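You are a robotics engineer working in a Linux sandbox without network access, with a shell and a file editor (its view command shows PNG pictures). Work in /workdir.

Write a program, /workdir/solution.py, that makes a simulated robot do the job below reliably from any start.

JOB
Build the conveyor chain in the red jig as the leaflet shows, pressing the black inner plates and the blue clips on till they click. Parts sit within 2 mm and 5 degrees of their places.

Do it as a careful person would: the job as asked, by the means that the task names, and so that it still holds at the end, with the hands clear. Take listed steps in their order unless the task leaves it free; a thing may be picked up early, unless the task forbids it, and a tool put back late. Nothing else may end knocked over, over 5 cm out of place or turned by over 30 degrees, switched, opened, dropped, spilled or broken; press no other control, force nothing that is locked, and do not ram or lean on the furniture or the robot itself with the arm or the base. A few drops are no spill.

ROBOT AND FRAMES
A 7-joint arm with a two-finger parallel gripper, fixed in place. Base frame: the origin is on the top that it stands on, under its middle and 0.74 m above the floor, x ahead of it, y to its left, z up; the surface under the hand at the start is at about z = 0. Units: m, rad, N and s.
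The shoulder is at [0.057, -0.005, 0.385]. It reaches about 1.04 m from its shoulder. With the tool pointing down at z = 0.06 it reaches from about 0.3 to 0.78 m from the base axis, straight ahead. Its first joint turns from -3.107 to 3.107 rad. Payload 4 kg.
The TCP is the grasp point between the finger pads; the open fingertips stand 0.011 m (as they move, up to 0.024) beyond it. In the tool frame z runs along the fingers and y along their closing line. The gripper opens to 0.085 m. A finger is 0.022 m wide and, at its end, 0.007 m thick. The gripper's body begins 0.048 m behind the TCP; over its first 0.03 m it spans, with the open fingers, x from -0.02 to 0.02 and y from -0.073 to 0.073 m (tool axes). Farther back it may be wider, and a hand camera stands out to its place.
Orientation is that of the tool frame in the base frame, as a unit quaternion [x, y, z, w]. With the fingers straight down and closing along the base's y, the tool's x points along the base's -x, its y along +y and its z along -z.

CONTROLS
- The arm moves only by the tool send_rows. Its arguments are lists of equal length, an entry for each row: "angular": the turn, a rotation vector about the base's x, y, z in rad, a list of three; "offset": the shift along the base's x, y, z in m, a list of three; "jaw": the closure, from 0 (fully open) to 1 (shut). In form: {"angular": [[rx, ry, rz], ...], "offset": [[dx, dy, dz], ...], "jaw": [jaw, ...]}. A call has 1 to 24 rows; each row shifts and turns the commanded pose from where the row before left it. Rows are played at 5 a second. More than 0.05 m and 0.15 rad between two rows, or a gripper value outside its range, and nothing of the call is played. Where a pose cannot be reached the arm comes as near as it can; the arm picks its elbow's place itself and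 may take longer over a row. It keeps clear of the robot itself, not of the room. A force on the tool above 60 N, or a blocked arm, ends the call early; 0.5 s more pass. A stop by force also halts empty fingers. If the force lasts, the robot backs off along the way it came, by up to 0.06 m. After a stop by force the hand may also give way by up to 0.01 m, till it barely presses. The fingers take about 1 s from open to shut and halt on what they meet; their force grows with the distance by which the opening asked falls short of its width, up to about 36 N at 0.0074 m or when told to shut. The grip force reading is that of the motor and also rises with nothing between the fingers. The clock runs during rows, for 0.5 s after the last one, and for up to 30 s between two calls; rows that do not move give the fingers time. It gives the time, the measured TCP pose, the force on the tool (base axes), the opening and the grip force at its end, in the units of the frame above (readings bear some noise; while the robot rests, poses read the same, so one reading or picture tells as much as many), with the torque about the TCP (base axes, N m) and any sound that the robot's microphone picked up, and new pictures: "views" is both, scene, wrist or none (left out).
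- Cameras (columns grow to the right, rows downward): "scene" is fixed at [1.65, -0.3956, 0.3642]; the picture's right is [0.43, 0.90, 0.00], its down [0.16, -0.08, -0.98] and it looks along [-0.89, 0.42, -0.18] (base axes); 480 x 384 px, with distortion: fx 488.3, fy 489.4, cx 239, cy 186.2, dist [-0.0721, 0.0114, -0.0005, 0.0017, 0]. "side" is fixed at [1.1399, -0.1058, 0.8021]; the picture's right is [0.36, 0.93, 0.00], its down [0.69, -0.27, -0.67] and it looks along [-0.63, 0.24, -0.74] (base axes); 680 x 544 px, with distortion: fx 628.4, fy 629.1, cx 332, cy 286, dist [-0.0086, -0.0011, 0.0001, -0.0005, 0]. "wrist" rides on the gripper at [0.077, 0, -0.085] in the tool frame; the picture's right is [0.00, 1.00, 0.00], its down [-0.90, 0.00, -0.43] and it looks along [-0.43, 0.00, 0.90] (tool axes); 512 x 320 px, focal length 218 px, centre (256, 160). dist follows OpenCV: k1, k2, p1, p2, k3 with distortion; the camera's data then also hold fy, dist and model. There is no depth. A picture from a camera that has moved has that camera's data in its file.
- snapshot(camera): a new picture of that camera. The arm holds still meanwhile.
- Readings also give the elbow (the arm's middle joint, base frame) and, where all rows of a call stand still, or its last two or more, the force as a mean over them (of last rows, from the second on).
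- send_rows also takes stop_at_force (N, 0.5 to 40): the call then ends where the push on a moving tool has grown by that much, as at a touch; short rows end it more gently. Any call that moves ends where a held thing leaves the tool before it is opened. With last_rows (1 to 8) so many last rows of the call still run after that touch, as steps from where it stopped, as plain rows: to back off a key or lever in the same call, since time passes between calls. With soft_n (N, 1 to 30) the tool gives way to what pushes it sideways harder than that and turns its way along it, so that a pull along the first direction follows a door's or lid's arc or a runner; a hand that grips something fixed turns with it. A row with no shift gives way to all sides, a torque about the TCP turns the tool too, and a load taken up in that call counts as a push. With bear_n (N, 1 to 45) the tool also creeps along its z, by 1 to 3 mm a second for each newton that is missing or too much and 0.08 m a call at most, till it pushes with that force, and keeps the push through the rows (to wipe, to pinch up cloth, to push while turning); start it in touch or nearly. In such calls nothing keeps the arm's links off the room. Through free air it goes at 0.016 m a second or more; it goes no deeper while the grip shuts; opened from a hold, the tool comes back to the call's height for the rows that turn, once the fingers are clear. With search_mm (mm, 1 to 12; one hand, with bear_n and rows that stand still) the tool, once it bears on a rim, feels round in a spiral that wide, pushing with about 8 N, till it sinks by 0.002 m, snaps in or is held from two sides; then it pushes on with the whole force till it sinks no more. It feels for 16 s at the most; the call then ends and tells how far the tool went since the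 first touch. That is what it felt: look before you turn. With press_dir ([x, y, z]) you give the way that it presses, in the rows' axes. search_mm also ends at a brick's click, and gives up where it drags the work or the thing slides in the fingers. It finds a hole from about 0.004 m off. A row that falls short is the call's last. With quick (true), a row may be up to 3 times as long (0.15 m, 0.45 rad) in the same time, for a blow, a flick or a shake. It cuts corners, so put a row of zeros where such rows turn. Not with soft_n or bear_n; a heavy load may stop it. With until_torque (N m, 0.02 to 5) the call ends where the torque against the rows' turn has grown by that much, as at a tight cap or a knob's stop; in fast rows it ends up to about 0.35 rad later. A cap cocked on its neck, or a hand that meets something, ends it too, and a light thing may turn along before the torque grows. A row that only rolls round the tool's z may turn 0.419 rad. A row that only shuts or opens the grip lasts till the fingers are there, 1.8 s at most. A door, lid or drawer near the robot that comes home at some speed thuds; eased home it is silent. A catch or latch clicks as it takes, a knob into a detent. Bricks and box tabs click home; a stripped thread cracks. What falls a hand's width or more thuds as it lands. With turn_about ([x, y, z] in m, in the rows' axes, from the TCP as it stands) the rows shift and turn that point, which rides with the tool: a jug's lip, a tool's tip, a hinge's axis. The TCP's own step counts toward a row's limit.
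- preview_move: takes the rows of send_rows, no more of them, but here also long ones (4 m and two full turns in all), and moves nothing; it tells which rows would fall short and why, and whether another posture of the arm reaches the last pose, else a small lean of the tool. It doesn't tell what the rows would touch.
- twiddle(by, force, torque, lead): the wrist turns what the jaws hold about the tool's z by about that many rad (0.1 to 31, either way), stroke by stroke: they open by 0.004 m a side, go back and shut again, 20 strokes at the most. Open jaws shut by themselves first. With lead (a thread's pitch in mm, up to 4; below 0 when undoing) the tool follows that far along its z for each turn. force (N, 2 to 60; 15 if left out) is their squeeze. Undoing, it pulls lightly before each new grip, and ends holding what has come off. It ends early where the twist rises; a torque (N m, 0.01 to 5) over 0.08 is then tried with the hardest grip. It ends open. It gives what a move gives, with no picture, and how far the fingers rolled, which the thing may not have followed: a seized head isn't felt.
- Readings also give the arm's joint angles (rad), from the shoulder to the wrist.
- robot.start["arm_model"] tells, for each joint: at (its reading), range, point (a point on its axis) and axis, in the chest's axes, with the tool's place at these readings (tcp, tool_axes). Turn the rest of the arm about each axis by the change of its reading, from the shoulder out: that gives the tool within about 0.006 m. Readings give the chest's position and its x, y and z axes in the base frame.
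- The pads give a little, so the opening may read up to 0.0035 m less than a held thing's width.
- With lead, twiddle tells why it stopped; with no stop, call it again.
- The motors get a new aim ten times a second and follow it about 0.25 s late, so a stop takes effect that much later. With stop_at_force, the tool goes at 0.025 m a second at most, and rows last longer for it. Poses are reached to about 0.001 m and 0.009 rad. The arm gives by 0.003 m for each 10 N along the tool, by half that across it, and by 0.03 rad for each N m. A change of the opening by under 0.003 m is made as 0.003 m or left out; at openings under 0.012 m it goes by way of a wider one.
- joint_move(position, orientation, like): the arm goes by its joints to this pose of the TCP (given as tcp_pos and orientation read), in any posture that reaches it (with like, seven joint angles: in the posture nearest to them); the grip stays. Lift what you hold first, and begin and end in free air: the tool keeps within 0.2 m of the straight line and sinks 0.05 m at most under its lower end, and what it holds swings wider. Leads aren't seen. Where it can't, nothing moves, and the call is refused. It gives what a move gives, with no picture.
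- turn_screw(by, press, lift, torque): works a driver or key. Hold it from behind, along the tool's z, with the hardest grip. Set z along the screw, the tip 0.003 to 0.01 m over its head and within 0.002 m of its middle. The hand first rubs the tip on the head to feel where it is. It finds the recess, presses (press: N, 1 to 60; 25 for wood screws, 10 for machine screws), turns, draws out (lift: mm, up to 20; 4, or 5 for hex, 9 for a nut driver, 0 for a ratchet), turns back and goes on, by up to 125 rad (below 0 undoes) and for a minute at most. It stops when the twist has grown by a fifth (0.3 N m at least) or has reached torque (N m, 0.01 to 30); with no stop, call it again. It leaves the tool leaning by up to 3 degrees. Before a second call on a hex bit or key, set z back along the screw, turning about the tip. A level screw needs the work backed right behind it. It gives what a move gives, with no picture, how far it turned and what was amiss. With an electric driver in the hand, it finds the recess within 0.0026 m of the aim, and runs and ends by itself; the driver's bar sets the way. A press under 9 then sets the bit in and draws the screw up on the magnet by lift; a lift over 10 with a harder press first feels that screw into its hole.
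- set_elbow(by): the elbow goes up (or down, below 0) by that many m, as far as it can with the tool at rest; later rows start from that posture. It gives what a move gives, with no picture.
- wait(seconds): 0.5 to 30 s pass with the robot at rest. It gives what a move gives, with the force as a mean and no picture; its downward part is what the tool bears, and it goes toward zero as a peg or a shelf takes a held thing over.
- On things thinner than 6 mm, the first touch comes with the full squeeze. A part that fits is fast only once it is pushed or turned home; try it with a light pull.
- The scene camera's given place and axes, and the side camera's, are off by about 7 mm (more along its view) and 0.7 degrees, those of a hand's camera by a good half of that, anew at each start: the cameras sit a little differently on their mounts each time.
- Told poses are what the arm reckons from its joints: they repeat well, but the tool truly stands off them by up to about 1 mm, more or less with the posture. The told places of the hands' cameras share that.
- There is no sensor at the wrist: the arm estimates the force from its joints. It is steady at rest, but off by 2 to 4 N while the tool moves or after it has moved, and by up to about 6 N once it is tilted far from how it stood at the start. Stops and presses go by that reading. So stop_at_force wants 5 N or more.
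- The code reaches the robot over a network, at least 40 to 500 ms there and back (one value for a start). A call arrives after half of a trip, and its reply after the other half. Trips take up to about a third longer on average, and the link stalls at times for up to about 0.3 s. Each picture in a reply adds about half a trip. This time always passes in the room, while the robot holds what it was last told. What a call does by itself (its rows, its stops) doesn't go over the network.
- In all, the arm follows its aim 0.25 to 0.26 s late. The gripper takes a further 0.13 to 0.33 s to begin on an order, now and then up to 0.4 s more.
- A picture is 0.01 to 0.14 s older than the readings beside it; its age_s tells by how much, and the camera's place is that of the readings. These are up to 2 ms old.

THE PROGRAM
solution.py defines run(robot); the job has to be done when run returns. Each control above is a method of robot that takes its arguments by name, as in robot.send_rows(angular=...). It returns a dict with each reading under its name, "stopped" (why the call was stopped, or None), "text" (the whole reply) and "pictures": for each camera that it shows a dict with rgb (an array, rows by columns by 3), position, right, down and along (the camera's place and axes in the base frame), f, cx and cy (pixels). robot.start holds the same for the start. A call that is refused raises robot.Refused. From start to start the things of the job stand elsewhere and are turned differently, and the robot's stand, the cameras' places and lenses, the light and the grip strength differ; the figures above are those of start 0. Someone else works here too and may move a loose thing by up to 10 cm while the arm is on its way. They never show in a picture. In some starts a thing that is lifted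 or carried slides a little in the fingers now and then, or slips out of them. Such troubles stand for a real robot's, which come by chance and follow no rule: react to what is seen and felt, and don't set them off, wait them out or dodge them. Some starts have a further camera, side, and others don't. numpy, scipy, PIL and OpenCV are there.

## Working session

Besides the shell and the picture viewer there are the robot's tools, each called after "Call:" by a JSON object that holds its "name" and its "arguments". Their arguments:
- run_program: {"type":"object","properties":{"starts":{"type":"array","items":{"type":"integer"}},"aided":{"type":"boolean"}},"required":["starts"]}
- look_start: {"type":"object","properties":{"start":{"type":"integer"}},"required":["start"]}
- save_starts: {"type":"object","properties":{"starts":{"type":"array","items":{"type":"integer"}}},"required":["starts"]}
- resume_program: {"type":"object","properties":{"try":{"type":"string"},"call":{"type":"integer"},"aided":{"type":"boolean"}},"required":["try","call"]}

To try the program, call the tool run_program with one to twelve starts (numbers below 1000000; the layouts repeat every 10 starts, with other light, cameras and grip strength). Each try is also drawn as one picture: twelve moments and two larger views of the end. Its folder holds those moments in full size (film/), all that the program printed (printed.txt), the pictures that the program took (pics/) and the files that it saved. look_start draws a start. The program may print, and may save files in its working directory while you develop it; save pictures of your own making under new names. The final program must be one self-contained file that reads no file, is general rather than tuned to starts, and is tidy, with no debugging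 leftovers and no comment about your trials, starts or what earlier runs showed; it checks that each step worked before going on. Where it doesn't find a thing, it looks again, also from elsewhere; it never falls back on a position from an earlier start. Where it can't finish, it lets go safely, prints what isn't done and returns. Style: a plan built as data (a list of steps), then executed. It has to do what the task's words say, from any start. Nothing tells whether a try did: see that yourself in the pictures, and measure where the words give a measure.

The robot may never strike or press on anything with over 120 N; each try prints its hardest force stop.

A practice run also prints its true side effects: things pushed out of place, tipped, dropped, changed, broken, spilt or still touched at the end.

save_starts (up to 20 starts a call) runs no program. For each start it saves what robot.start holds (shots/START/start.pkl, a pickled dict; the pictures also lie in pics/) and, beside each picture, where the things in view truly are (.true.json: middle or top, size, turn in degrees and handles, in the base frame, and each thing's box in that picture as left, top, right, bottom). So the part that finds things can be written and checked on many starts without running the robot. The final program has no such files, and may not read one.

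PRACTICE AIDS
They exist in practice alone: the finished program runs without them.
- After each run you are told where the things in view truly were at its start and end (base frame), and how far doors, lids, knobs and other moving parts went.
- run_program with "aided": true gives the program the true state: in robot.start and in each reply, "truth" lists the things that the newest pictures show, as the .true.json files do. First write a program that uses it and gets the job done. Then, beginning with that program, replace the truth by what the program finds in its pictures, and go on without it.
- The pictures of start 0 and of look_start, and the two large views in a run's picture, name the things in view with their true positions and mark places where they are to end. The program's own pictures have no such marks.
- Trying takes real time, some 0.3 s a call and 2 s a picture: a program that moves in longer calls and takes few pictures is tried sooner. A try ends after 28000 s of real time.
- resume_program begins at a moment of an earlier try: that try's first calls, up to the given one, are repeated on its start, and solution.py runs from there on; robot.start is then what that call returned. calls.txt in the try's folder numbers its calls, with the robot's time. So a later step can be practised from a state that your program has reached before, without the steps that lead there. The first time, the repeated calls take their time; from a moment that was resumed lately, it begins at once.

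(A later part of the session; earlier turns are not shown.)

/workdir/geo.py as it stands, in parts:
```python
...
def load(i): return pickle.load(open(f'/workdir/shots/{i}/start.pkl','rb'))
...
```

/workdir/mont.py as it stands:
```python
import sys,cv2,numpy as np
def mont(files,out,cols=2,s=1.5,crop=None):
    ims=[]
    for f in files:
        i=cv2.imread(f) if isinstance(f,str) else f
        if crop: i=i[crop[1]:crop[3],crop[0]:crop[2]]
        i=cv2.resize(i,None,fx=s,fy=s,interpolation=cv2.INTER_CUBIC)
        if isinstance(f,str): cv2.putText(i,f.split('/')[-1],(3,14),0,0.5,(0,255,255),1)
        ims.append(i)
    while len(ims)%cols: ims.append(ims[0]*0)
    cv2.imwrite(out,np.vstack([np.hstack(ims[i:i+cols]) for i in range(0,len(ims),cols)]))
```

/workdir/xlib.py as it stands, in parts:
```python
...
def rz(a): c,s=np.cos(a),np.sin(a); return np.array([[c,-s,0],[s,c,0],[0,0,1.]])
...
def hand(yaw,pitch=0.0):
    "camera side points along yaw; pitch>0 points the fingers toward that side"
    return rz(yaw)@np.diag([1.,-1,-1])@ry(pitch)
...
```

Call:
{"name": "run_program", "arguments": {"starts": [0]}}

```text
start 0: the program ran to its end; ended at 89 s after 43 calls; force stops 0; side effects: none; picture: runs/004_start0/film.png
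truly, at the start (base frame, m): pin link middle [0.414, 0.047, 0.02], turned 176.0 degrees; outer plate middle [0.166, 0.126, 0.02], turned -1.0 degrees; pin link middle [0.715, 0.018, 0.02], turned -107.0 degrees; outer plate middle [0.169, 0.236, 0.02], turned -1.0 degrees; bush link middle [0.747, 0.313, 0.012], turned 0.0 degrees; bush link middle [0.787, 0.109, 0.012], turned 100.0 degrees; bush link middle [0.886, 0.21, 0.012], turned 41.0 degrees; nylon roller middle [0.395, 0.27, 0.008], turned -117.0 degrees; nylon roller middle [0.346, 0.341, 0.008], turned -15.0 degrees; nylon roller middle [0.642, 0.228, 0.008], turned -166.0 degrees; nylon roller middle [0.723, 0.249, 0.008], turned -95.0 degrees; nylon roller middle [0.549, 0.299, 0.008], turned 109.0 degrees; nylon roller middle [0.589, 0.372, 0.008], turned -138.0 degrees; push-on clip middle [0.168, 0.181, 0.019], turned -1.0 degrees; push-on clip middle [0.17, 0.291, 0.019], turned -1.0 degrees; inner plate middle [0.272, 0.124, 0.02], turned -1.0 degrees
truly, at the end (base frame, m): pin link middle [0.414, 0.047, 0.02], turned 176.0 degrees; outer plate middle [0.166, 0.126, 0.02], turned -1.0 degrees; pin link middle [0.715, 0.018, 0.02], turned -107.0 degrees; outer plate middle [0.169, 0.236, 0.02], turned -1.0 degrees; bush link middle [0.747, 0.313, 0.012], turned 0.0 degrees; bush link middle [0.787, 0.109, 0.012], turned 100.0 degrees; bush link middle [0.886, 0.21, 0.012], turned 41.0 degrees; nylon roller middle [0.395, 0.27, 0.008], turned -117.0 degrees; nylon roller middle [0.346, 0.341, 0.008], turned -15.0 degrees; nylon roller middle [0.642, 0.228, 0.008], turned -166.0 degrees; nylon roller middle [0.723, 0.249, 0.008], turned -95.0 degrees; nylon roller middle [0.549, 0.299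, 0.008], turned 109.0 degrees; nylon roller middle [0.589, 0.372, 0.008], turned -138.0 degrees; push-on clip middle [0.168, 0.181, 0.019], turned -1.0 degrees; push-on clip middle [0.17, 0.291, 0.019], turned -1.0 degrees; inner plate middle [0.272, 0.124, 0.02], turned -1.0 degrees
0.1502] e [0.7 0.5 0.2] [-2. -1.  2.] F [0.5, 0.2, -0.8] gap 0.0852 0.1 q [ 0.2   0.88  0.01  1.41  0.1   0.56 -0.27]  
bush t 59.9 p [0.7398, 0.1091, 0.04] e [-0.2  0.1  0. ] [-2.  0.  2.] F [0.1, 0.5, 0.5] gap 0.0852 0.0 q [ 0.24  1.1   0.08  1.42  0.11  0.19 -0.32]  
bush t 61.3 p [0.7699, 0.1092, 0.0395] e [-0.1  0.2 -0.5] [-6. -0.  1.] F [1.9, 0.6, -1.0] gap 0.0852 0.0 q [ 0.16  1.24 -0.03  0.93  0.09  0.78 -0.22]  
bush t 62.5 p [0.7446, 0.109, 0.0397] e [-0.4  0.  -0.3] [-2.  0.  0.] F [1.0, -0.5, -1.1] gap 0.0852 0.1 q [ 0.14  1.34 -0.06  0.67  0.06  1.13 -0.18]  
up t 63.9 p [0.7196, 0.1085, 0.1506] e [-0.4 -0.5  0.6] [ 2. -0. -2.] F [1.2, 0.0, 0.0] gap 0.0852 0.0 q [ 0.16  0.96 -0.04  1.19  0.09  0.8  -0.23]  
   like [ 0.67  0.74  0.    1.72  0.24  0.54 -0.87]
jm t 66.5 p [0.4998, 0.2985, 0.15] e [-0.2 -0.5  0. ] [-4. -0. -2.] F [2.0, -0.1, -1.0] gap 0.0852 0.0 q [ 0.67  0.74  0.01  1.72  0.23  0.54 -0.86]  
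roller t 67.9 p [0.5054, 0.2983, 0.0352] e [ 0.4 -0.7  0.2] [1. 2. 4.] F [2.3, 0.4, -0.4] gap 0.0852 0.0 q [ 1.03  1.02  0.4   1.9   0.26 -0.04 -1.11]  
roller t 69.5 p [0.5405, 0.2986, 0.0354] e [ 0.5 -0.4  0.4] [0. 2. 2.] F [-0.5, 0.7, 0.0] gap 0.0852 0.2 q [ 0.44  1.08 -0.21  1.39  0.28  0.7  -0.76]  
up t 71.1 p [0.5005, 0.2502, 0.1494] e [ 0.5  0.2 -0.6] [2. 0. 2.] F [1.2, -0.5, 0.6] gap 0.0852 0.1 q [ 0.36  0.78 -0.24  1.62  0.25  0.77 -0.71]  
   like [ 0.64  0.59 -0.74  2.35  0.89  0.51 -2.11]
jm t 75.7 p [0.17, 0.2696, 0.1501] e [ 0.  -0.4  0.1] [ 2. -2.  2.] F [1.2, 1.1, -1.2] gap 0.0852 0.1 q [ 0.68  0.59 -0.68  2.33  0.87  0.48 -2.07]  
board t 77.4 p [0.1401, 0.2897, 0.0598] e [ 0.1 -0.3 -0.2] [ 2. -2.  0.] F [2.4, -0.4, -0.6] gap 0.0852 0.0 q [ 1.23  0.79 -0.1   2.34  1.42  0.07 -2.72]  
board t 79.0 p [0.1701, 0.2899, 0.0603] e [ 0.1 -0.1  0.3] [ 4.  1. -3.] F [0.5, 0.6, -1.0] gap 0.0852 0.0 q [ 0.39  1.08 -0.83  2.16  1.03  0.55 -1.96]  
board t 82.2 p [0.1702, 0.2801, 0.0601] e [0.2 0.1 0.1] [-3. -1.  2.] F [-0.3, -0.6, 0.2] gap 0.0852 0.0 q [ 0.6   1.17 -1.01  2.13  1.28  1.02 -0.9 ]  
board t 83.6 p [0.2502, 0.2604, 0.0601] e [0.2 0.4 0.1] [ 3. -1.  1.] F [0.1, 1.5, -0.4] gap 0.0852 0.0 q [ 0.46  1.18 -0.97  2.    1.2   1.13 -0.59]  
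board t 86.9 p [0.24, 0.2351, 0.0607] e [0.  0.1 0.7] [ 0.  4. -2.] F [-1.1, 0.2, -0.3] gap 0.0852 0.0 q [ 0.47  0.9  -0.61  2.34  1.58  0.46 -2.46]  
up t 88.6 p [0.3005, 0.2503, 0.2] e [0.5 0.3 0. ] [0. 2. 0.] F [1.1, 0.8, -0.5] gap 0.0852 0.0 q [ 0.04  0.74 -1.15  2.1   0.9   0.91 -1.71]
```

```bash
cd /workdir; head -30 runs/004_start0/printed.txt | cut -c1-200; python3 -c "
import pickle
from mont import *
log=pickle.load(open('runs/004_start0/log.pkl','rb'))
ims=[(t,r['pictures']['wrist']['rgb'][...,::-1].copy()) for t,r in log if 'wrist' in r.get('pictures',{})]
print([(i,t) for i,(t,_) in enumerate(ims)])
mont([ims[i][1] for i in (12,13,14,15,16,17)],'tmp/a.png',3,2.4,(130,50,390,280))
mont([ims[i][1] for i in (18,19,20,21,22,24)],'tmp/b.png',3,2.0,(100,10,420,280))
"
```

```text
   like [ 0.41  0.64  0.    1.92 -0.    0.58 -0.41]
jm t 9.4 p [0.4502, 0.1696, 0.1504] e [ 0.2 -0.4  0.4] [ 0. -2. -2.] F [2.3, 0.4, -1.4] gap 0.0852 0.1 q [ 0.42  0.64  0.02  1.92 -0.02  0.58 -0.39]  
jig t 11.0 p [0.4195, 0.1798, 0.1599] e [-0.5 -0.2 -0.1] [ 2.  0. -2.] F [2.0, 1.8, -0.7] gap 0.0852 0.1 q [ 1.03  0.58  0.5   2.38  0.04 -0.11 -0.69]  
jig t 12.4 p [0.3997, 0.1797, 0.06] e [-0.3 -0.3  0. ] [ 0.  0. -2.] F [1.3, 0.2, 0.6] gap 0.0852 0.1 q [ 1.    0.92  0.39  2.43 -0.   -0.49 -0.8 ]  
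jig t 13.7 p [0.4803, 0.1799, 0.0604] e [ 0.3 -0.1  0.4] [ 2.  0. -2.] F [-0.7, 1.2, 0.4] gap 0.0852 0.1 q [ 0.83  0.9   0.37  2.22  0.11 -0.32 -0.75]  
jig t 15.1 p [0.56, 0.18, 0.0597] e [ 0.   0.  -0.3] [ 2.  2. -2.] F [1.0, 1.1, 0.9] gap 0.0852 0.0 q [ 0.66  0.92  0.3   1.99  0.18 -0.14 -0.71]  
jig t 16.8 p [0.5602, 0.1801, 0.0601] e [0.2 0.1 0.1] [0. 2. 0.] F [1.7, -0.6, 0.2] gap 0.0852 0.1 q [ 0.26  0.98 -0.14  1.54  0.19  0.64 -0.49]  
small t 17.8 p [0.5602, 0.1801, 0.06] e [-0.1  0.1  0. ] [0. 2. 0.] F [1.6, -0.7, 0.1] gap 0.0852 0.1 q [ 0.26  0.98 -0.14  1.54  0.19  0.64 -0.49]  
small t 18.7 p [0.5602, 0.1801, 0.06] e [-0.4  0.1  0. ] [0. 2. 0.] F [1.6, -0.6, 0.2] gap 0.0852 0.1 q [ 0.26  0.98 -0.14  1.54  0.19  0.64 -0.49]  
small t 19.7 p [0.5602, 0.1801, 0.06] e [-0.7  0.1  0. ] [0. 2. 0.] F [1.6, -0.7, 0.1] gap 0.0852 0.1 q [ 0.26  0.98 -0.14  1.54  0.19  0.64 -0.49]  
small t 20.7 p [0.5602, 0.1801, 0.06] e [-0.7 -0.2  0. ] [0. 2. 0.] F [1.6, -0.7, 0.1] gap 0.0852 0.1 q [ 0.26  0.98 -0.14  1.54  0.19  0.64 -0.49]  
small t 21.6 p [0.5608, 0.1809, 0.0601] e [-0.1  0.3  0.1] [0. 2. 0.] F [1.0, -1.6, 0.7] gap 0.0852 0.1 q [ 0.26  0.98 -0.14  1.54  0.19  0.64 -0.49]  
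small t 22.6 p [0.5608, 0.1809, 0.0602] e [-0.1  0.   0.2] [0. 2. 0.] F [0.9, -1.6, 0.7] gap 0.0852 0.1 q [ 0.26  0.98 -0.14  1.54  0.19  0.64 -0.49]  
zero t 23.6 p [0.5608, 0.1809, 0.0602] e [-0.1  0.   0.2] [0. 2. 0.] F [1.0, -1.6, 0.7] gap 0.0852 0.1 q [ 0.26  0.98 -0.14  1.54  0.19  0.64 -0.49]  ['mean force: [0.95, -1.57, 0.65]']
zero t 24.5 p [0.5608, 0.1809, 0.0602] e [-0.1  0.   0.2] [0. 2. 0.] F [1.0, -1.6, 0.7] gap 0.0852 0.0 q [ 0.26  0.98 -0.14  1.54  0.19  0.64 -0.49]  ['mean force: [0.94, -1.57, 0.66]']
jig t 26.0 p [0.4798, 0.1798, 0.0699] e [-0.2 -0.2 -0.1] [0. 2. 0.] F [2.8, -0.1, -1.4] gap 0.0852 0.1 q [ 0.33  0.86 -0.11  1.82  0.19  0.47 -0.57]  
jig t 29.2 p [0.4797, 0.1598, 0.0901] e [-0.3 -0.2  0.1] [-1. -1.  1.] F [1.4, -0.2, -1.9] gap 0.0852 0.0 q [ 0.02  0.88 -0.52  1.84  0.73  0.62  0.57]  
jig t 30.6 p [0.4799, 0.1593, 0.0902] e [-0.1 -0.7  0.2] [ 3. -2.  3.] F [0.0, -1.2, -0.7] gap 0.0852 0.0 q [-0.42  1.03 -0.79  1.93  0.68  0.41  0.89]  
jig t 33.8 p [0.4797, 0.1807, 0.12] e [-0.3  0.7  0. ] [ 4. -2. -2.] F [1.2, 0.2, -0.4] gap 0.0852 0.1 q [ 0.36  0.75 -0.06  1.82  0.07  0.57 -0.46]  
jig t 37.0 p [0.4804, 0.2004, 0.0906] e [0.4 0.4 0.6] [ 3.  0. -4.] F [0.2, -0.1, 0.7] gap 0.0852 0.0 q [ 0.67  0.84  0.35  1.8  -0.48  0.58 -1.59]  
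jig t 38.4 p [0.4798, 0.2206, 0.0906] e [-0.2  0.6  0.6] [ 4. -3. -3.] F [2.1, 2.7, -0.4] gap 0.0852 0.0 q [ 1.03  1.04  0.62  1.53 -0.26  0.93 -2.01]  
jig t 39.9 p [0.3996, 0.2107, 0.0504] e [-0.4  0.7  0.4] [-1. -1.  2.] F [1.3, 0.5, -0.2] gap 0.0852 0.1 q [ 0.71  0.86  0.22  2.03 -0.56  0.31 -1.6 ]  
up t 43.1 p [0.4003, 0.21, 0.1504] e [0.3 0.  0.4] [ 0. -4. -6.] F [0.2, -0.3, -1.8] gap 0.0852 0.1 q [ 0.51  0.61 -0.06  2.    0.07  0.53 -0.62]  
   like [-0.38  0.59 -0.74  2.34  0.89  0.51 -1.08]
jm t 46.2 p [0.3499, 0.047, 0.1494] e [-0.1  0.  -0.6] [ 6.  0. -4.] F [0.5, 1.3, -1.4] gap 0.0852 0.1 q [-0.37  0.61 -0.71  2.32  0.88  0.5  -1.06]  
pin t 47.5 p [0.3701, 0.0474, 0.0595] e [ 0.1  0.4 -0.5] [ 6.  2. -4.] F [-0.1, 0.2, -1.8] gap 0.0852 0.1 q [-0.06  0.81 -0.28  2.3   1.31  0.2  -1.44]  
pin t 50.7 p [0.4142, 0.0702, 0.0599] e [ 0.2  0.2 -0.1] [ 0. -3. -1.] F [-0.2, 0.2, 0.2] gap 0.0852 0.0 q [ 0.07  0.81 -0.17  2.15  0.6   0.22 -2.35]  
pin t 52.2 p [0.4148, 0.0466, 0.0603] e [ 0.8 -0.4  0.3] [-4. -1.  2.] F [-0.5, -0.2, -0.8] gap 0.0852 0.1 q [-0.62  0.99 -0.6   2.13  0.45  0.24 -1.76]  
up t 55.4 p [0.414, 0.0466, 0.1497] e [ 0.  -0.4 -0.3] [ 2. -2.  0.] F [2.8, 0.3, -1.7] gap 0.0852 0.0 q [-0.46  0.75 -0.85  2.12  0.92  0.7  -1.02]  
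   like [ 0.2   0.88  0.    1.42  0.11  0.56 -0.28]
[(0, 'start'), (1, 'jig'), (2, 'jig'), (3, 'jig'), (4, 'jig'), (5, 'jig'), (6, 'jig'), (7, 'jig'), (8, 'jig'), (9, 'jig'), (10, 'jig'), (11, 'jig'), (12, 'pin'), (13, 'pin'), (14, 'pin'), (15, 'bush'), (16, 'bush'), (17, 'bush'), (18, 'roller'), (19, 'roller'), (20, 'board'), (21, 'board'), (22, 'board'), (23, 'board'), (24, 'board'), (25, 'up')]
```

View /workdir/tmp/a.png

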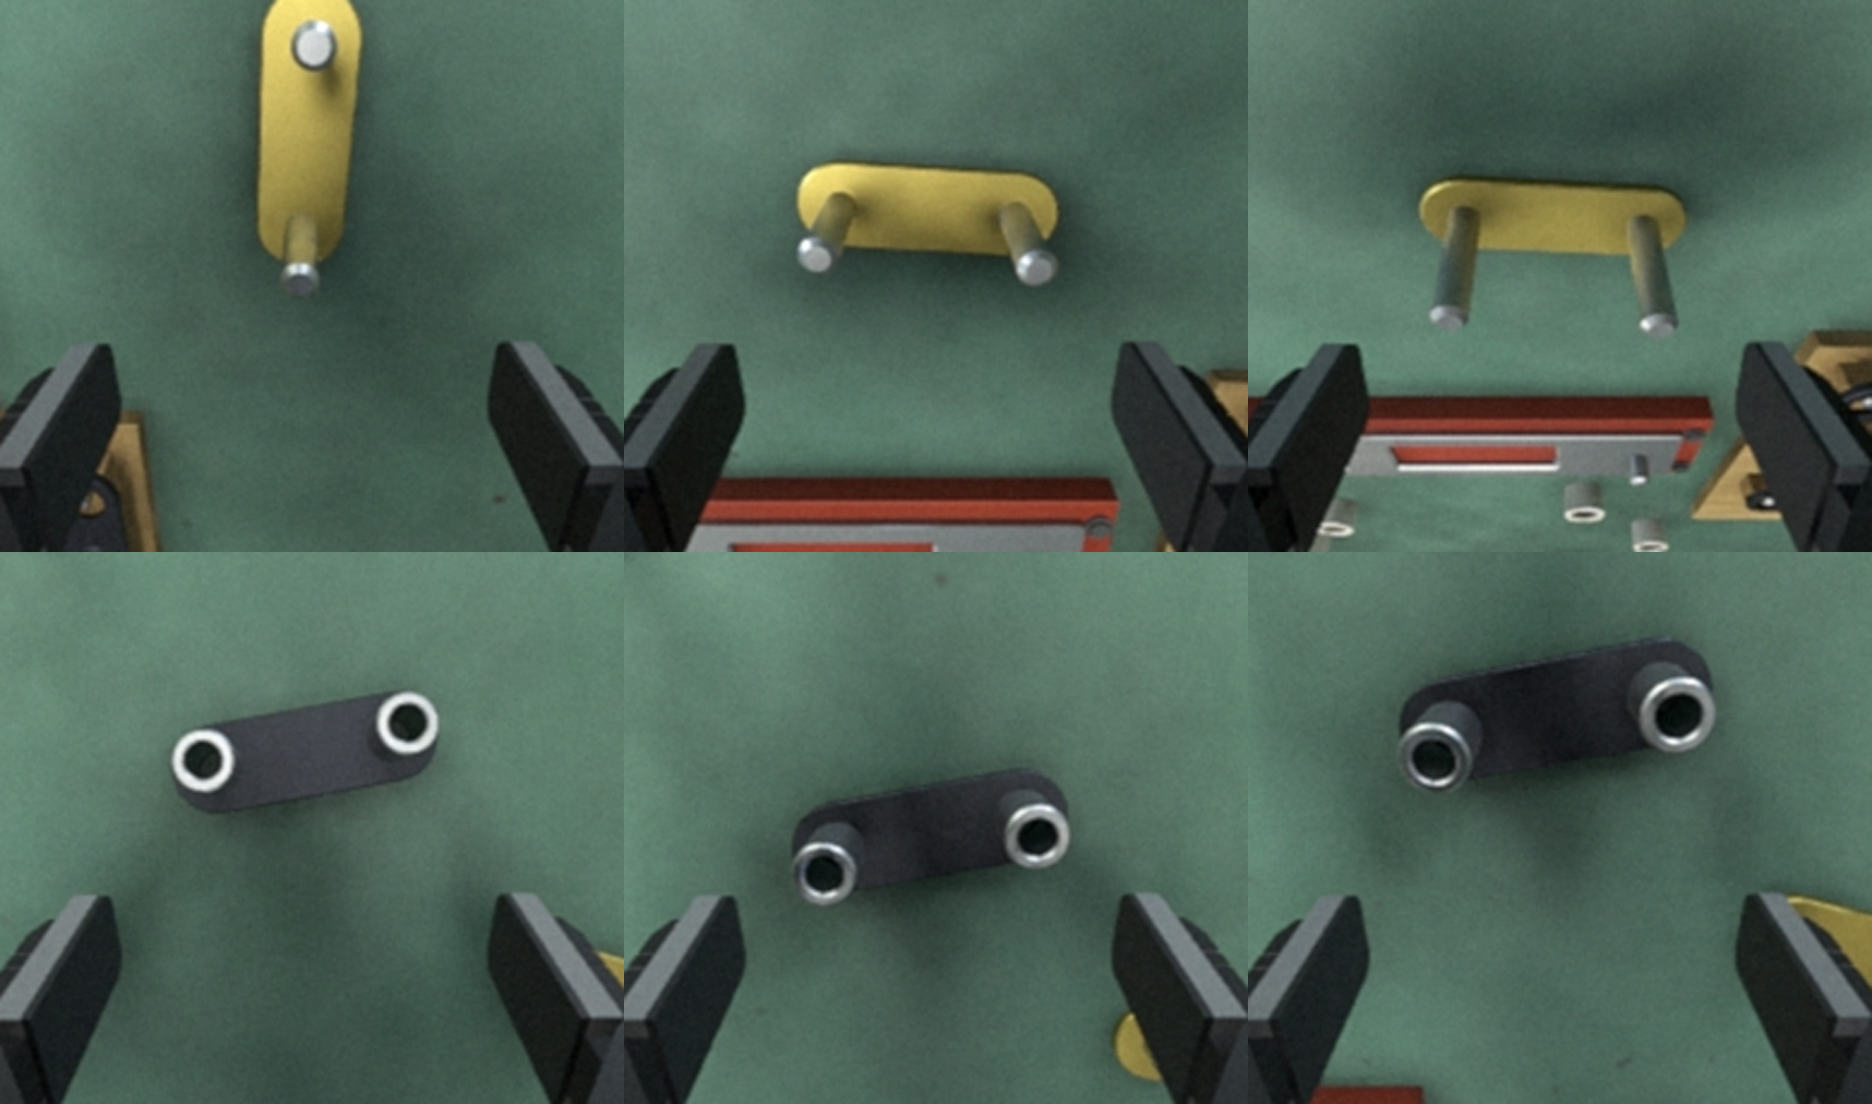

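View /workdir/tmp/b.png

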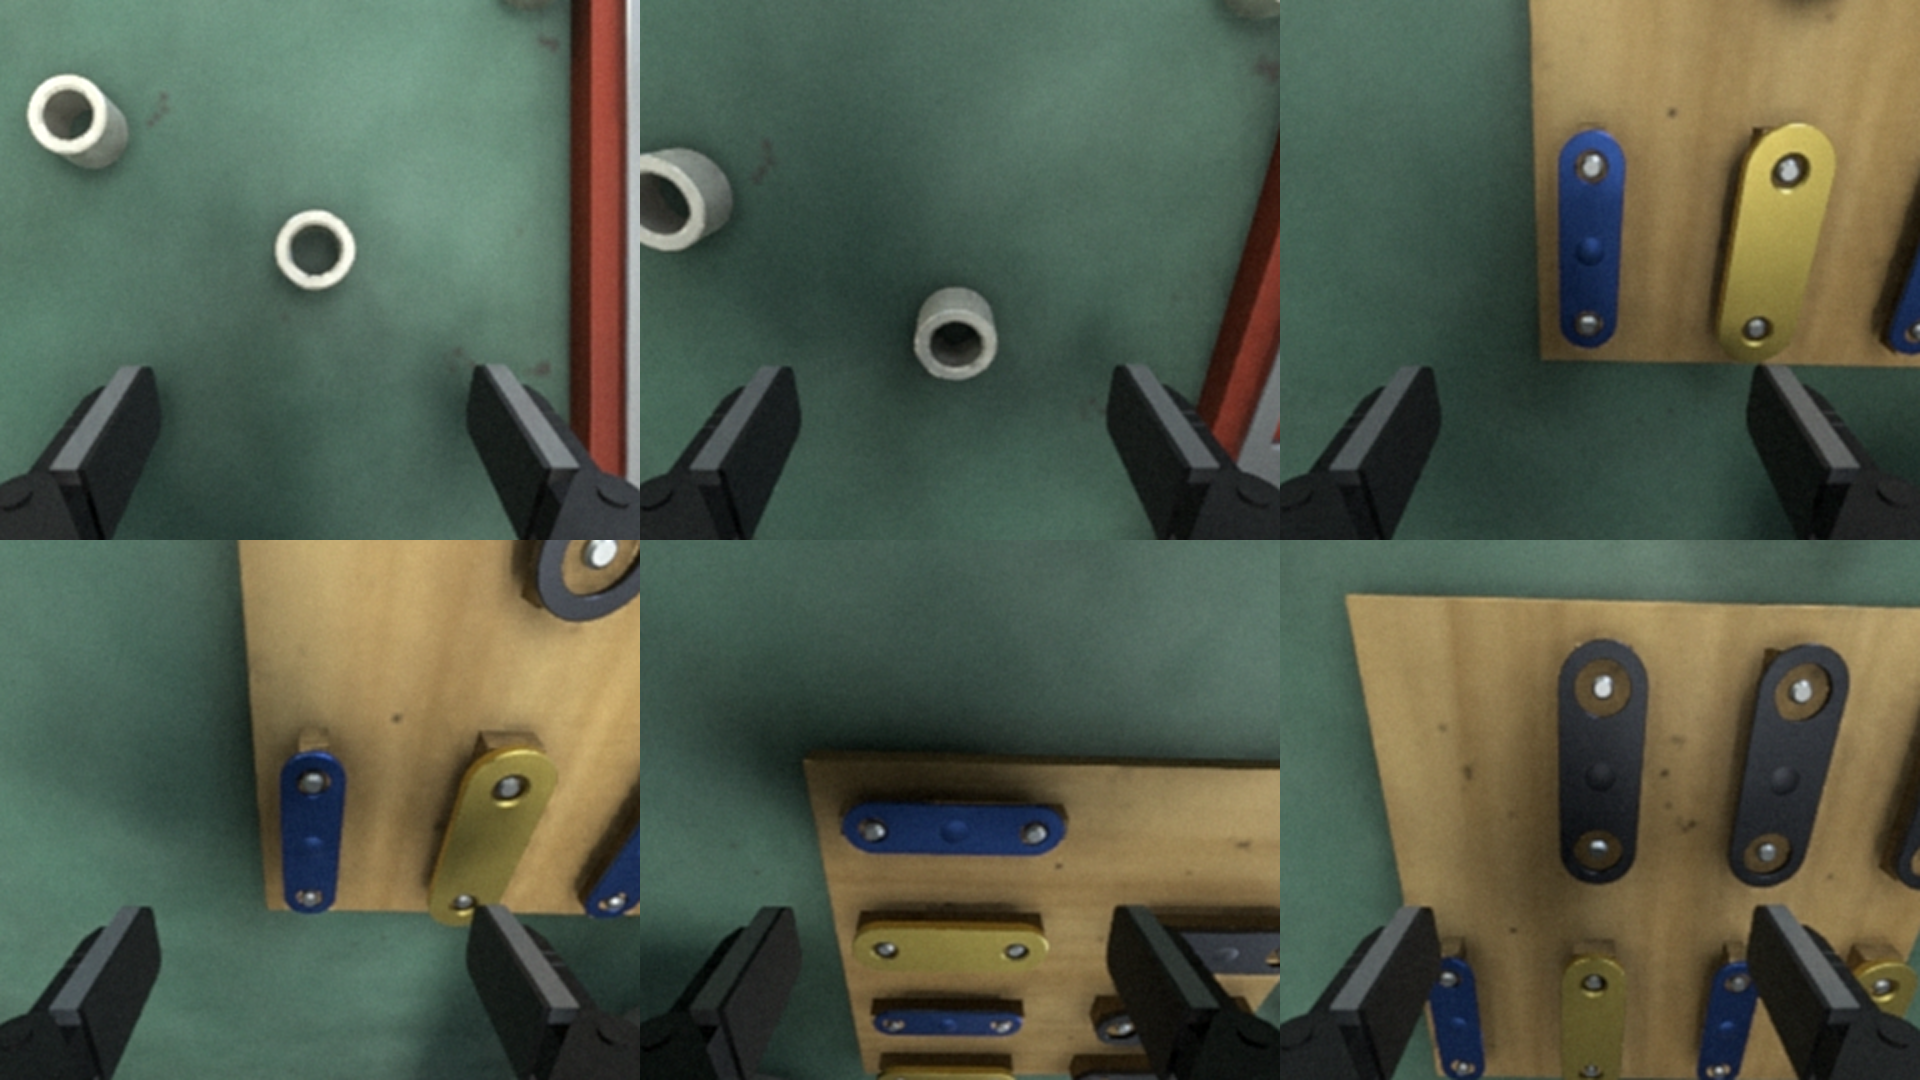

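```bash
cd /workdir
cat > dims.py <<'E'
import pickle,cv2,numpy as np
from scipy.optimize import least_squares
from scipy.spatial.transform import Rotation as Rot
from scipy.ndimage import map_coordinates, gaussian_filter1d
from xlib import rz
log=pickle.load(open('runs/004_start0/log.pkl','rb'))
V=[r['pictures']['wrist'] for t,r in log if 'wrist' in r.get('pictures',{})]
def cam(p,h):
    R=np.stack([p['right'],p['down'],p['along']],1);u,_,vt=np.linalg.svd(R);R=u@vt
    return p['position']+R@h[:3],R@Rot.from_rotvec(h[3:6]).as_matrix(),p['f']*(1+h[6])
def proj(c,X):
    Y=(X-c[0])@c[1];return np.array([255.5,159.5])+c[2]*Y[:,:2]/Y[:,2:]
def seg(a,b,n,N):
    t=np.linspace(0.1,0.9,n)[:,None];return np.array(a)*(1-t)+np.array(b)*t,np.tile(N,(n,1))
def rect(cx,hx,hy,n=(6,24),sg=1):
    o=[seg([cx+hx,-hy],[cx+hx,hy],n[0],[1,0]),seg([cx-hx,-hy],[cx-hx,hy],n[0],[-1,0]),seg([cx-hx,hy],[cx+hx,hy],n[1],[0,1]),seg([cx-hx,-hy],[cx+hx,-hy],n[1],[0,-1])]
    return np.vstack([a for a,b in o]),sg*np.vstack([b for a,b in o]).astype(float)
def circ(cx,r,n=24,sg=1):
    a=np.arange(n)*2*np.pi/n;N=np.stack([np.cos(a),np.sin(a)],1);return N*r+[cx,0],N*sg
def prism(PN,lo,hi,eye,ref=None):
    P,N=PN;face=((eye[:2]-P)*N).sum(1)>0
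    return np.c_[P,np.where(face,lo,hi)],np.c_[-N[:,1],N[:,0],0*N[:,0]],face
def measure(img,u,n,w):
    s=np.arange(-w-1.5,w+1.51,0.25)
    q=u[:,None]+s[None,:,None]*n[:,None]
    t=np.c_[-n[:,1],n[:,0]]
    pr=sum(np.stack([map_coordinates(img[...,k],[(q+d*t[:,None])[...,1],(q+d*t[:,None])[...,0]],order=1,mode='nearest') for k in range(3)],-1) for d in(-1,0,1))/3
    g=np.linalg.norm(gaussian_filter1d(pr,2.4,axis=1,order=1,mode='nearest'),axis=2)[:,5:-5]*4;s=s[5:-5]
    k=g[:,1:-1].argmax(1)+1;i=np.arange(len(u));a,b,c=g[i,k-1],g[i,k],g[i,k+1]
    ok=(b>=a)&(b>=c)&(b>6)
    return s[k]+0.25*np.clip(0.5*(a-c)/(a-2*b+c-1e-9),-1,1),ok
def finger(u): return (u[:,1]>188)&((np.abs(u[:,0]-256)>68)|(u[:,1]>300))|(u[:,0]<4)|(u[:,0]>507)|(u[:,1]<4)
def solve(model,names,x0,views,free,sched=(6,4,2.5,2,1.5,1.5),pri=None):
    x=dict(x0)
    for w in sched:
        obs=[]
        for v in views:
            c,P,T,use,lab=model(x,v)
            u=proj(c,P);t=proj(c,P+1e-4*T)-u;t/=np.linalg.norm(t,axis=1)[:,None];n=np.c_[t[:,1],-t[:,0]]
            d,ok=measure(V[v]['rgb'].astype(float),u,n,w);ok&=use&~finger(u)
            obs.append((v,u+d[:,None]*n,n,ok,lab))
        def res(y,split=False):
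            xx=dict(x);xx.update(zip(free,y));o=[]
            for v,m,n,ok,lab in obs:
                c,P,*_=model(xx,v);o.append(((proj(c,P)-m)*n).sum(1)[ok])
            if split: return o
            if pri: o.append(np.array([(xx[k]-x0[k])/s*0.3 for k,s in pri.items()]))
            return np.concatenate(o)
        s=least_squares(res,[x[k] for k in free],loss='cauchy',f_scale=0.3 if w<3 else 1,x_scale=1e-3);x.update(zip(free,s.x))
    r=res(s.x,True)
    print('rms',[round(float(np.median(np.abs(a))*1.48),2) for a in r],[len(a) for a in r])
    print({k:round(float(x[k])*1000,2) for k in free})
    return x,obs
H=['h%d'%i for i in range(7)]
def view(x,v):
    c=cam(V[v],np.array([x[k] for k in H]));return (c[0]+np.array([x.get('d%d%s'%(v,a),0) for a in 'xyz']),c[1],c[2])
def local(x,v):
    c=view(x,v);R=rz(x['yaw']);return (R.T@(c[0]-[x['x'],x['y'],x['z']]),R.T@c[1],c[2])
def jig(x,v):
    c=local(x,v);e=c[0]
    o=[prism(rect(0,x['A'],x['B'],(6,60)),0,x['H'],e),prism(rect(0,x['a'],x['b'],(6,60)),x['H'],x['H']+x['t'],e)]
    o+=[prism(rect(s*x['pc'],x['pa'],x['pb'],(8,20),-1),x['H'],x['H']+x['t'],e) for s in(1,-1)]
    use=[np.ones(len(o[0][0]),bool)]+[~a[2] for a in o[1:]]
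    t=prism(rect(0,x['A'],x['B'],(6,60)),x['H'],x['H'],e);o.append(t);use.append(t[2]&(np.abs(e[1])>0.06)&(np.abs(t[1][:,0])>0.5))
    return c,np.vstack([a[0] for a in o]),np.vstack([a[1] for a in o]),np.concatenate(use),None
def draw(model,x,obs,out,s=2,cols=3,crop=None):
    ims=[]
    for v,m,n,ok,_ in obs:
        im=cv2.resize(V[v]['rgb'][...,::-1],None,fx=s,fy=s,interpolation=cv2.INTER_CUBIC);c,P,T,use,_=model(x,v)
        for p,o,us in zip(proj(c,P),ok,use):
            if us and abs(p).max()<1e3: cv2.circle(im,tuple(((p+.5)*s).astype(int).tolist()),1,(0,255,255) if o else (255,0,255),-1)
        ims.append(im)
    from mont import mont;mont(ims,out,cols,1,crop and [a*s for a in crop])
if __name__=='__main__':
    x0=dict(x=.485,y=.18,z=0,yaw=0,A=.155,B=.03,H=.012,a=.1425,b=.0215,t=.004,pc=.05,pa=.038,pb=.013,**{k:0 for k in H})
    x,obs=solve(jig,None,x0,[1],['x','y','yaw'],(12,8,4))
    views=list(range(1,12))
    x,obs=solve(jig,None,x,views,['x','y','yaw']+H[:6],(12,8,6,4))
    D=['d%d%s'%(v,a) for v in views for a in 'xyz'];x.update({k:0 for k in D})
    x,obs=solve(jig,None,x,views,['x','y','z','yaw']+H[:6]+'A B H a b t pc pa pb'.split()+D,(5,3,2,1.5),{k:3e-4 for k in D})
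    pickle.dump(x,open('tmp/jig.pkl','wb'))
    draw(jig,x,[obs[i] for i in(0,1,4,6,8,10)],'tmp/a.png',1.3)
E
time python3 dims.py
```

```text
rms [0.53] [255]
{'x': 479.48, 'y': 184.11, 'yaw': 1.88}
rms [0.44, 0.73, 0.56, 0.56, 0.72, 0.69, 1.36, 0.6, 1.07, 0.59, 1.51] [258, 193, 188, 110, 180, 232, 231, 230, 236, 262, 188]
{'x': 477.48, 'y': 184.12, 'yaw': -2.23, 'h0': -0.66, 'h1': 3.03, 'h2': 1.13, 'h3': 3.67, 'h4': 1.75, 'h5': 5.01}
rms [0.15, 0.14, 0.17, 0.14, 0.15, 0.14, 0.16, 0.24, 0.16, 0.14, 0.24] [248, 182, 188, 113, 179, 230, 195, 205, 192, 254, 153]
{'x': 478.5, 'y': 184.01, 'z': 14.5, 'yaw': -2.01, 'h0': -0.22, 'h1': 3.61, 'h2': 0.16, 'h3': 5.64, 'h4': -0.02, 'h5': 4.51, 'A': 155.07, 'B': 30.19, 'H': -3.37, 'a': 144.97, 'b': 22.01, 't': 5.39, 'pc': -313384146.8, 'pa': -46749053.1, 'pb': -309978426.36, 'd1x': 0.67, 'd1y': -0.2, 'd1z': -0.04, 'd2x': -0.13, 'd2y': 0.07, 'd2z': -0.07, 'd3x': -0.0, 'd3y': -0.01, 'd3z': -0.28, 'd4x': -0.01, 'd4y': 0.05, 'd4z': -0.11, 'd5x': 1.72, 'd5y': 0.07, 'd5z': 0.07, 'd6x': -0.07, 'd6y': 0.01, 'd6z': 0.42, 'd7x': -0.08, 'd7y': 0.67, 'd7z': 0.84, 'd8x': 0.71, 'd8y': -0.12, 'd8z': 0.59, 'd9x': -0.61, 'd9y': -0.05, 'd9z': -0.12, 'd10x': -0.03, 'd10y': -0.21, 'd10z': 0.18, 'd11x': 0.17, 'd11y': 0.19, 'd11z': -0.68}
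real	0m54.709s
user	1m11.267s
sys	0m0.226s
```

View /workdir/tmp/a.png

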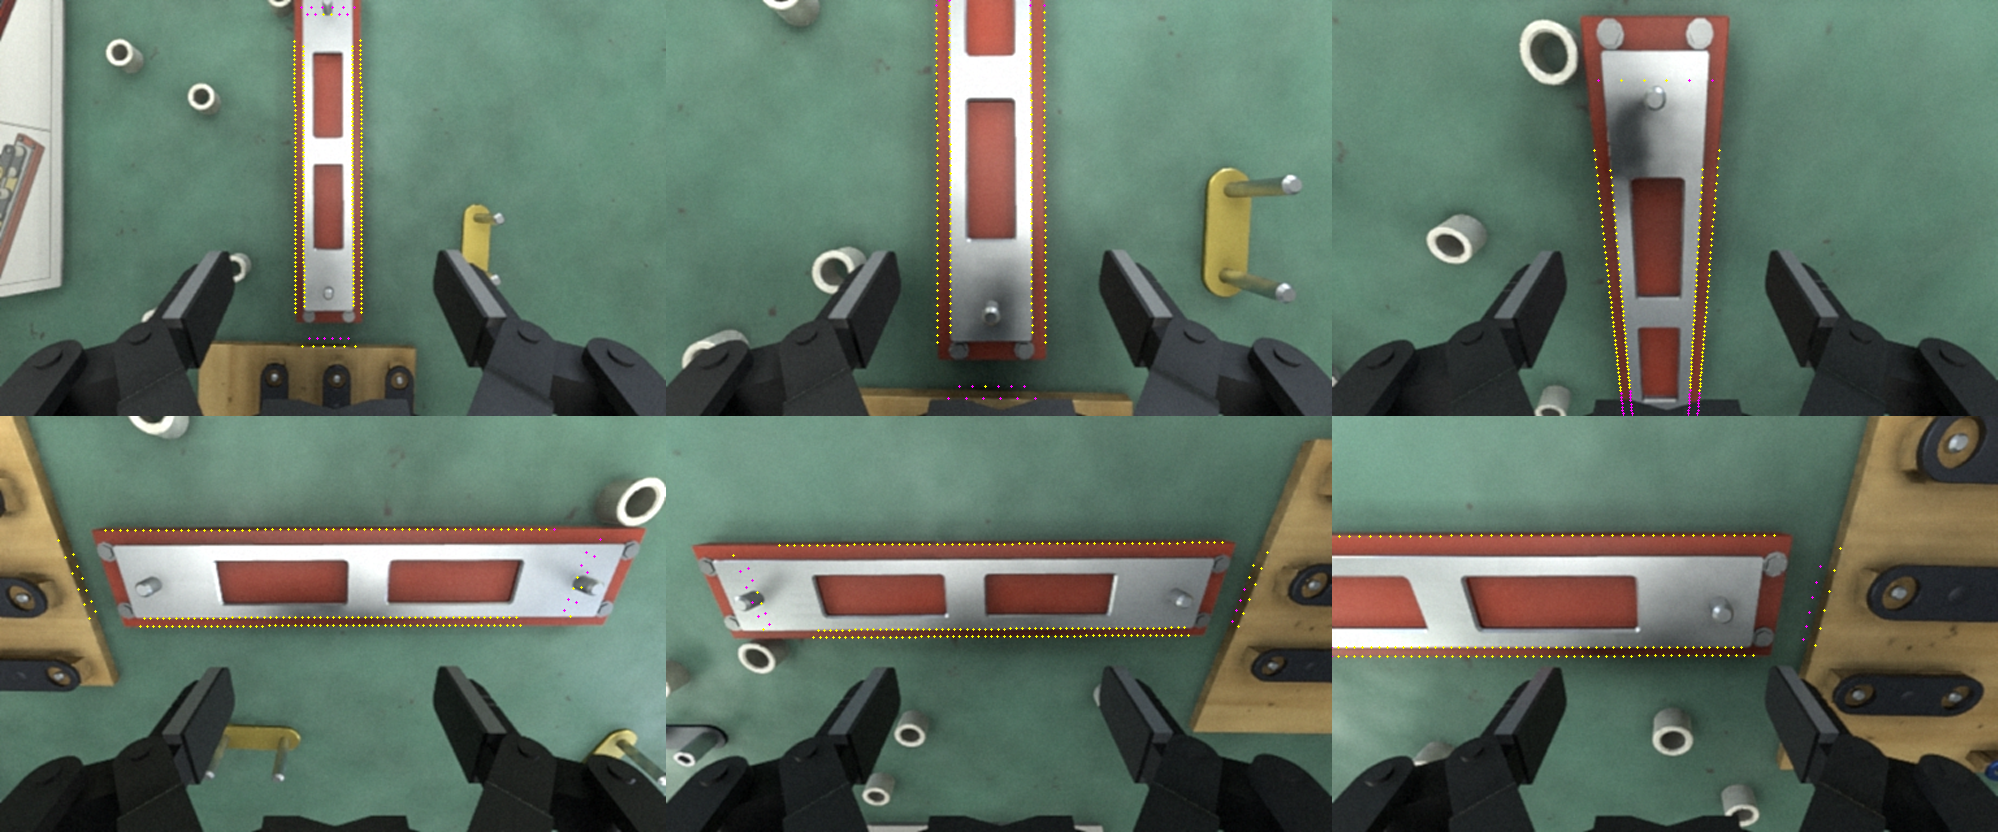

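```bash
cd /workdir; export OMP_NUM_THREADS=1; sed -i "s/x0=dict(x=.485,y=.18,/x0=dict(x=.503,y=.184,/; s/a=.1425,b=.0215/a=.144,b=.022/" dims.py; time python3 dims.py
```

```text
rms [0.19] [260]
{'x': 502.66, 'y': 184.17, 'yaw': 1.94}
rms [0.21, 0.29, 0.32, 0.29, 0.28, 0.18, 0.72, 0.33, 0.8, 0.22, 1.01] [260, 180, 224, 152, 226, 218, 252, 208, 252, 272, 189]
{'x': 500.67, 'y': 184.03, 'yaw': -2.11, 'h0': -0.56, 'h1': 3.69, 'h2': -0.12, 'h3': 6.71, 'h4': 1.62, 'h5': 4.92}
rms [0.15, 0.12, 0.15, 0.13, 0.13, 0.14, 0.21, 0.2, 0.16, 0.15, 0.2] [260, 178, 224, 148, 227, 218, 251, 208, 251, 272, 183]
{'x': 500.29, 'y': 183.78, 'z': 15.57, 'yaw': -1.81, 'h0': -0.02, 'h1': 3.92, 'h2': -0.12, 'h3': 6.09, 'h4': -0.28, 'h5': 4.38, 'A': 154.99, 'B': 29.99, 'H': -3.06, 'a': 142.28, 'b': 21.9, 't': 5.12, 'pc': 50.08, 'pa': 38.52, 'pb': 13.66, 'd1x': 0.19, 'd1y': -0.24, 'd1z': -0.45, 'd2x': -0.1, 'd2y': 0.07, 'd2z': -0.0, 'd3x': -0.23, 'd3y': -0.0, 'd3z': -0.2, 'd4x': 0.22, 'd4y': 0.06, 'd4z': -0.04, 'd5x': -0.03, 'd5y': 0.08, 'd5z': 0.25, 'd6x': 0.04, 'd6y': 0.01, 'd6z': 0.44, 'd7x': -0.27, 'd7y': 0.12, 'd7z': 0.33, 'd8x': 0.27, 'd8y': -0.12, 'd8z': 0.48, 'd9x': 0.1, 'd9y': -0.05, 'd9z': -0.1, 'd10x': -0.33, 'd10y': -0.62, 'd10z': -0.03, 'd11x': 0.01, 'd11y': 0.15, 'd11z': -0.48}
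real	0m11.546s
user	0m11.447s
sys	0m0.076s
```

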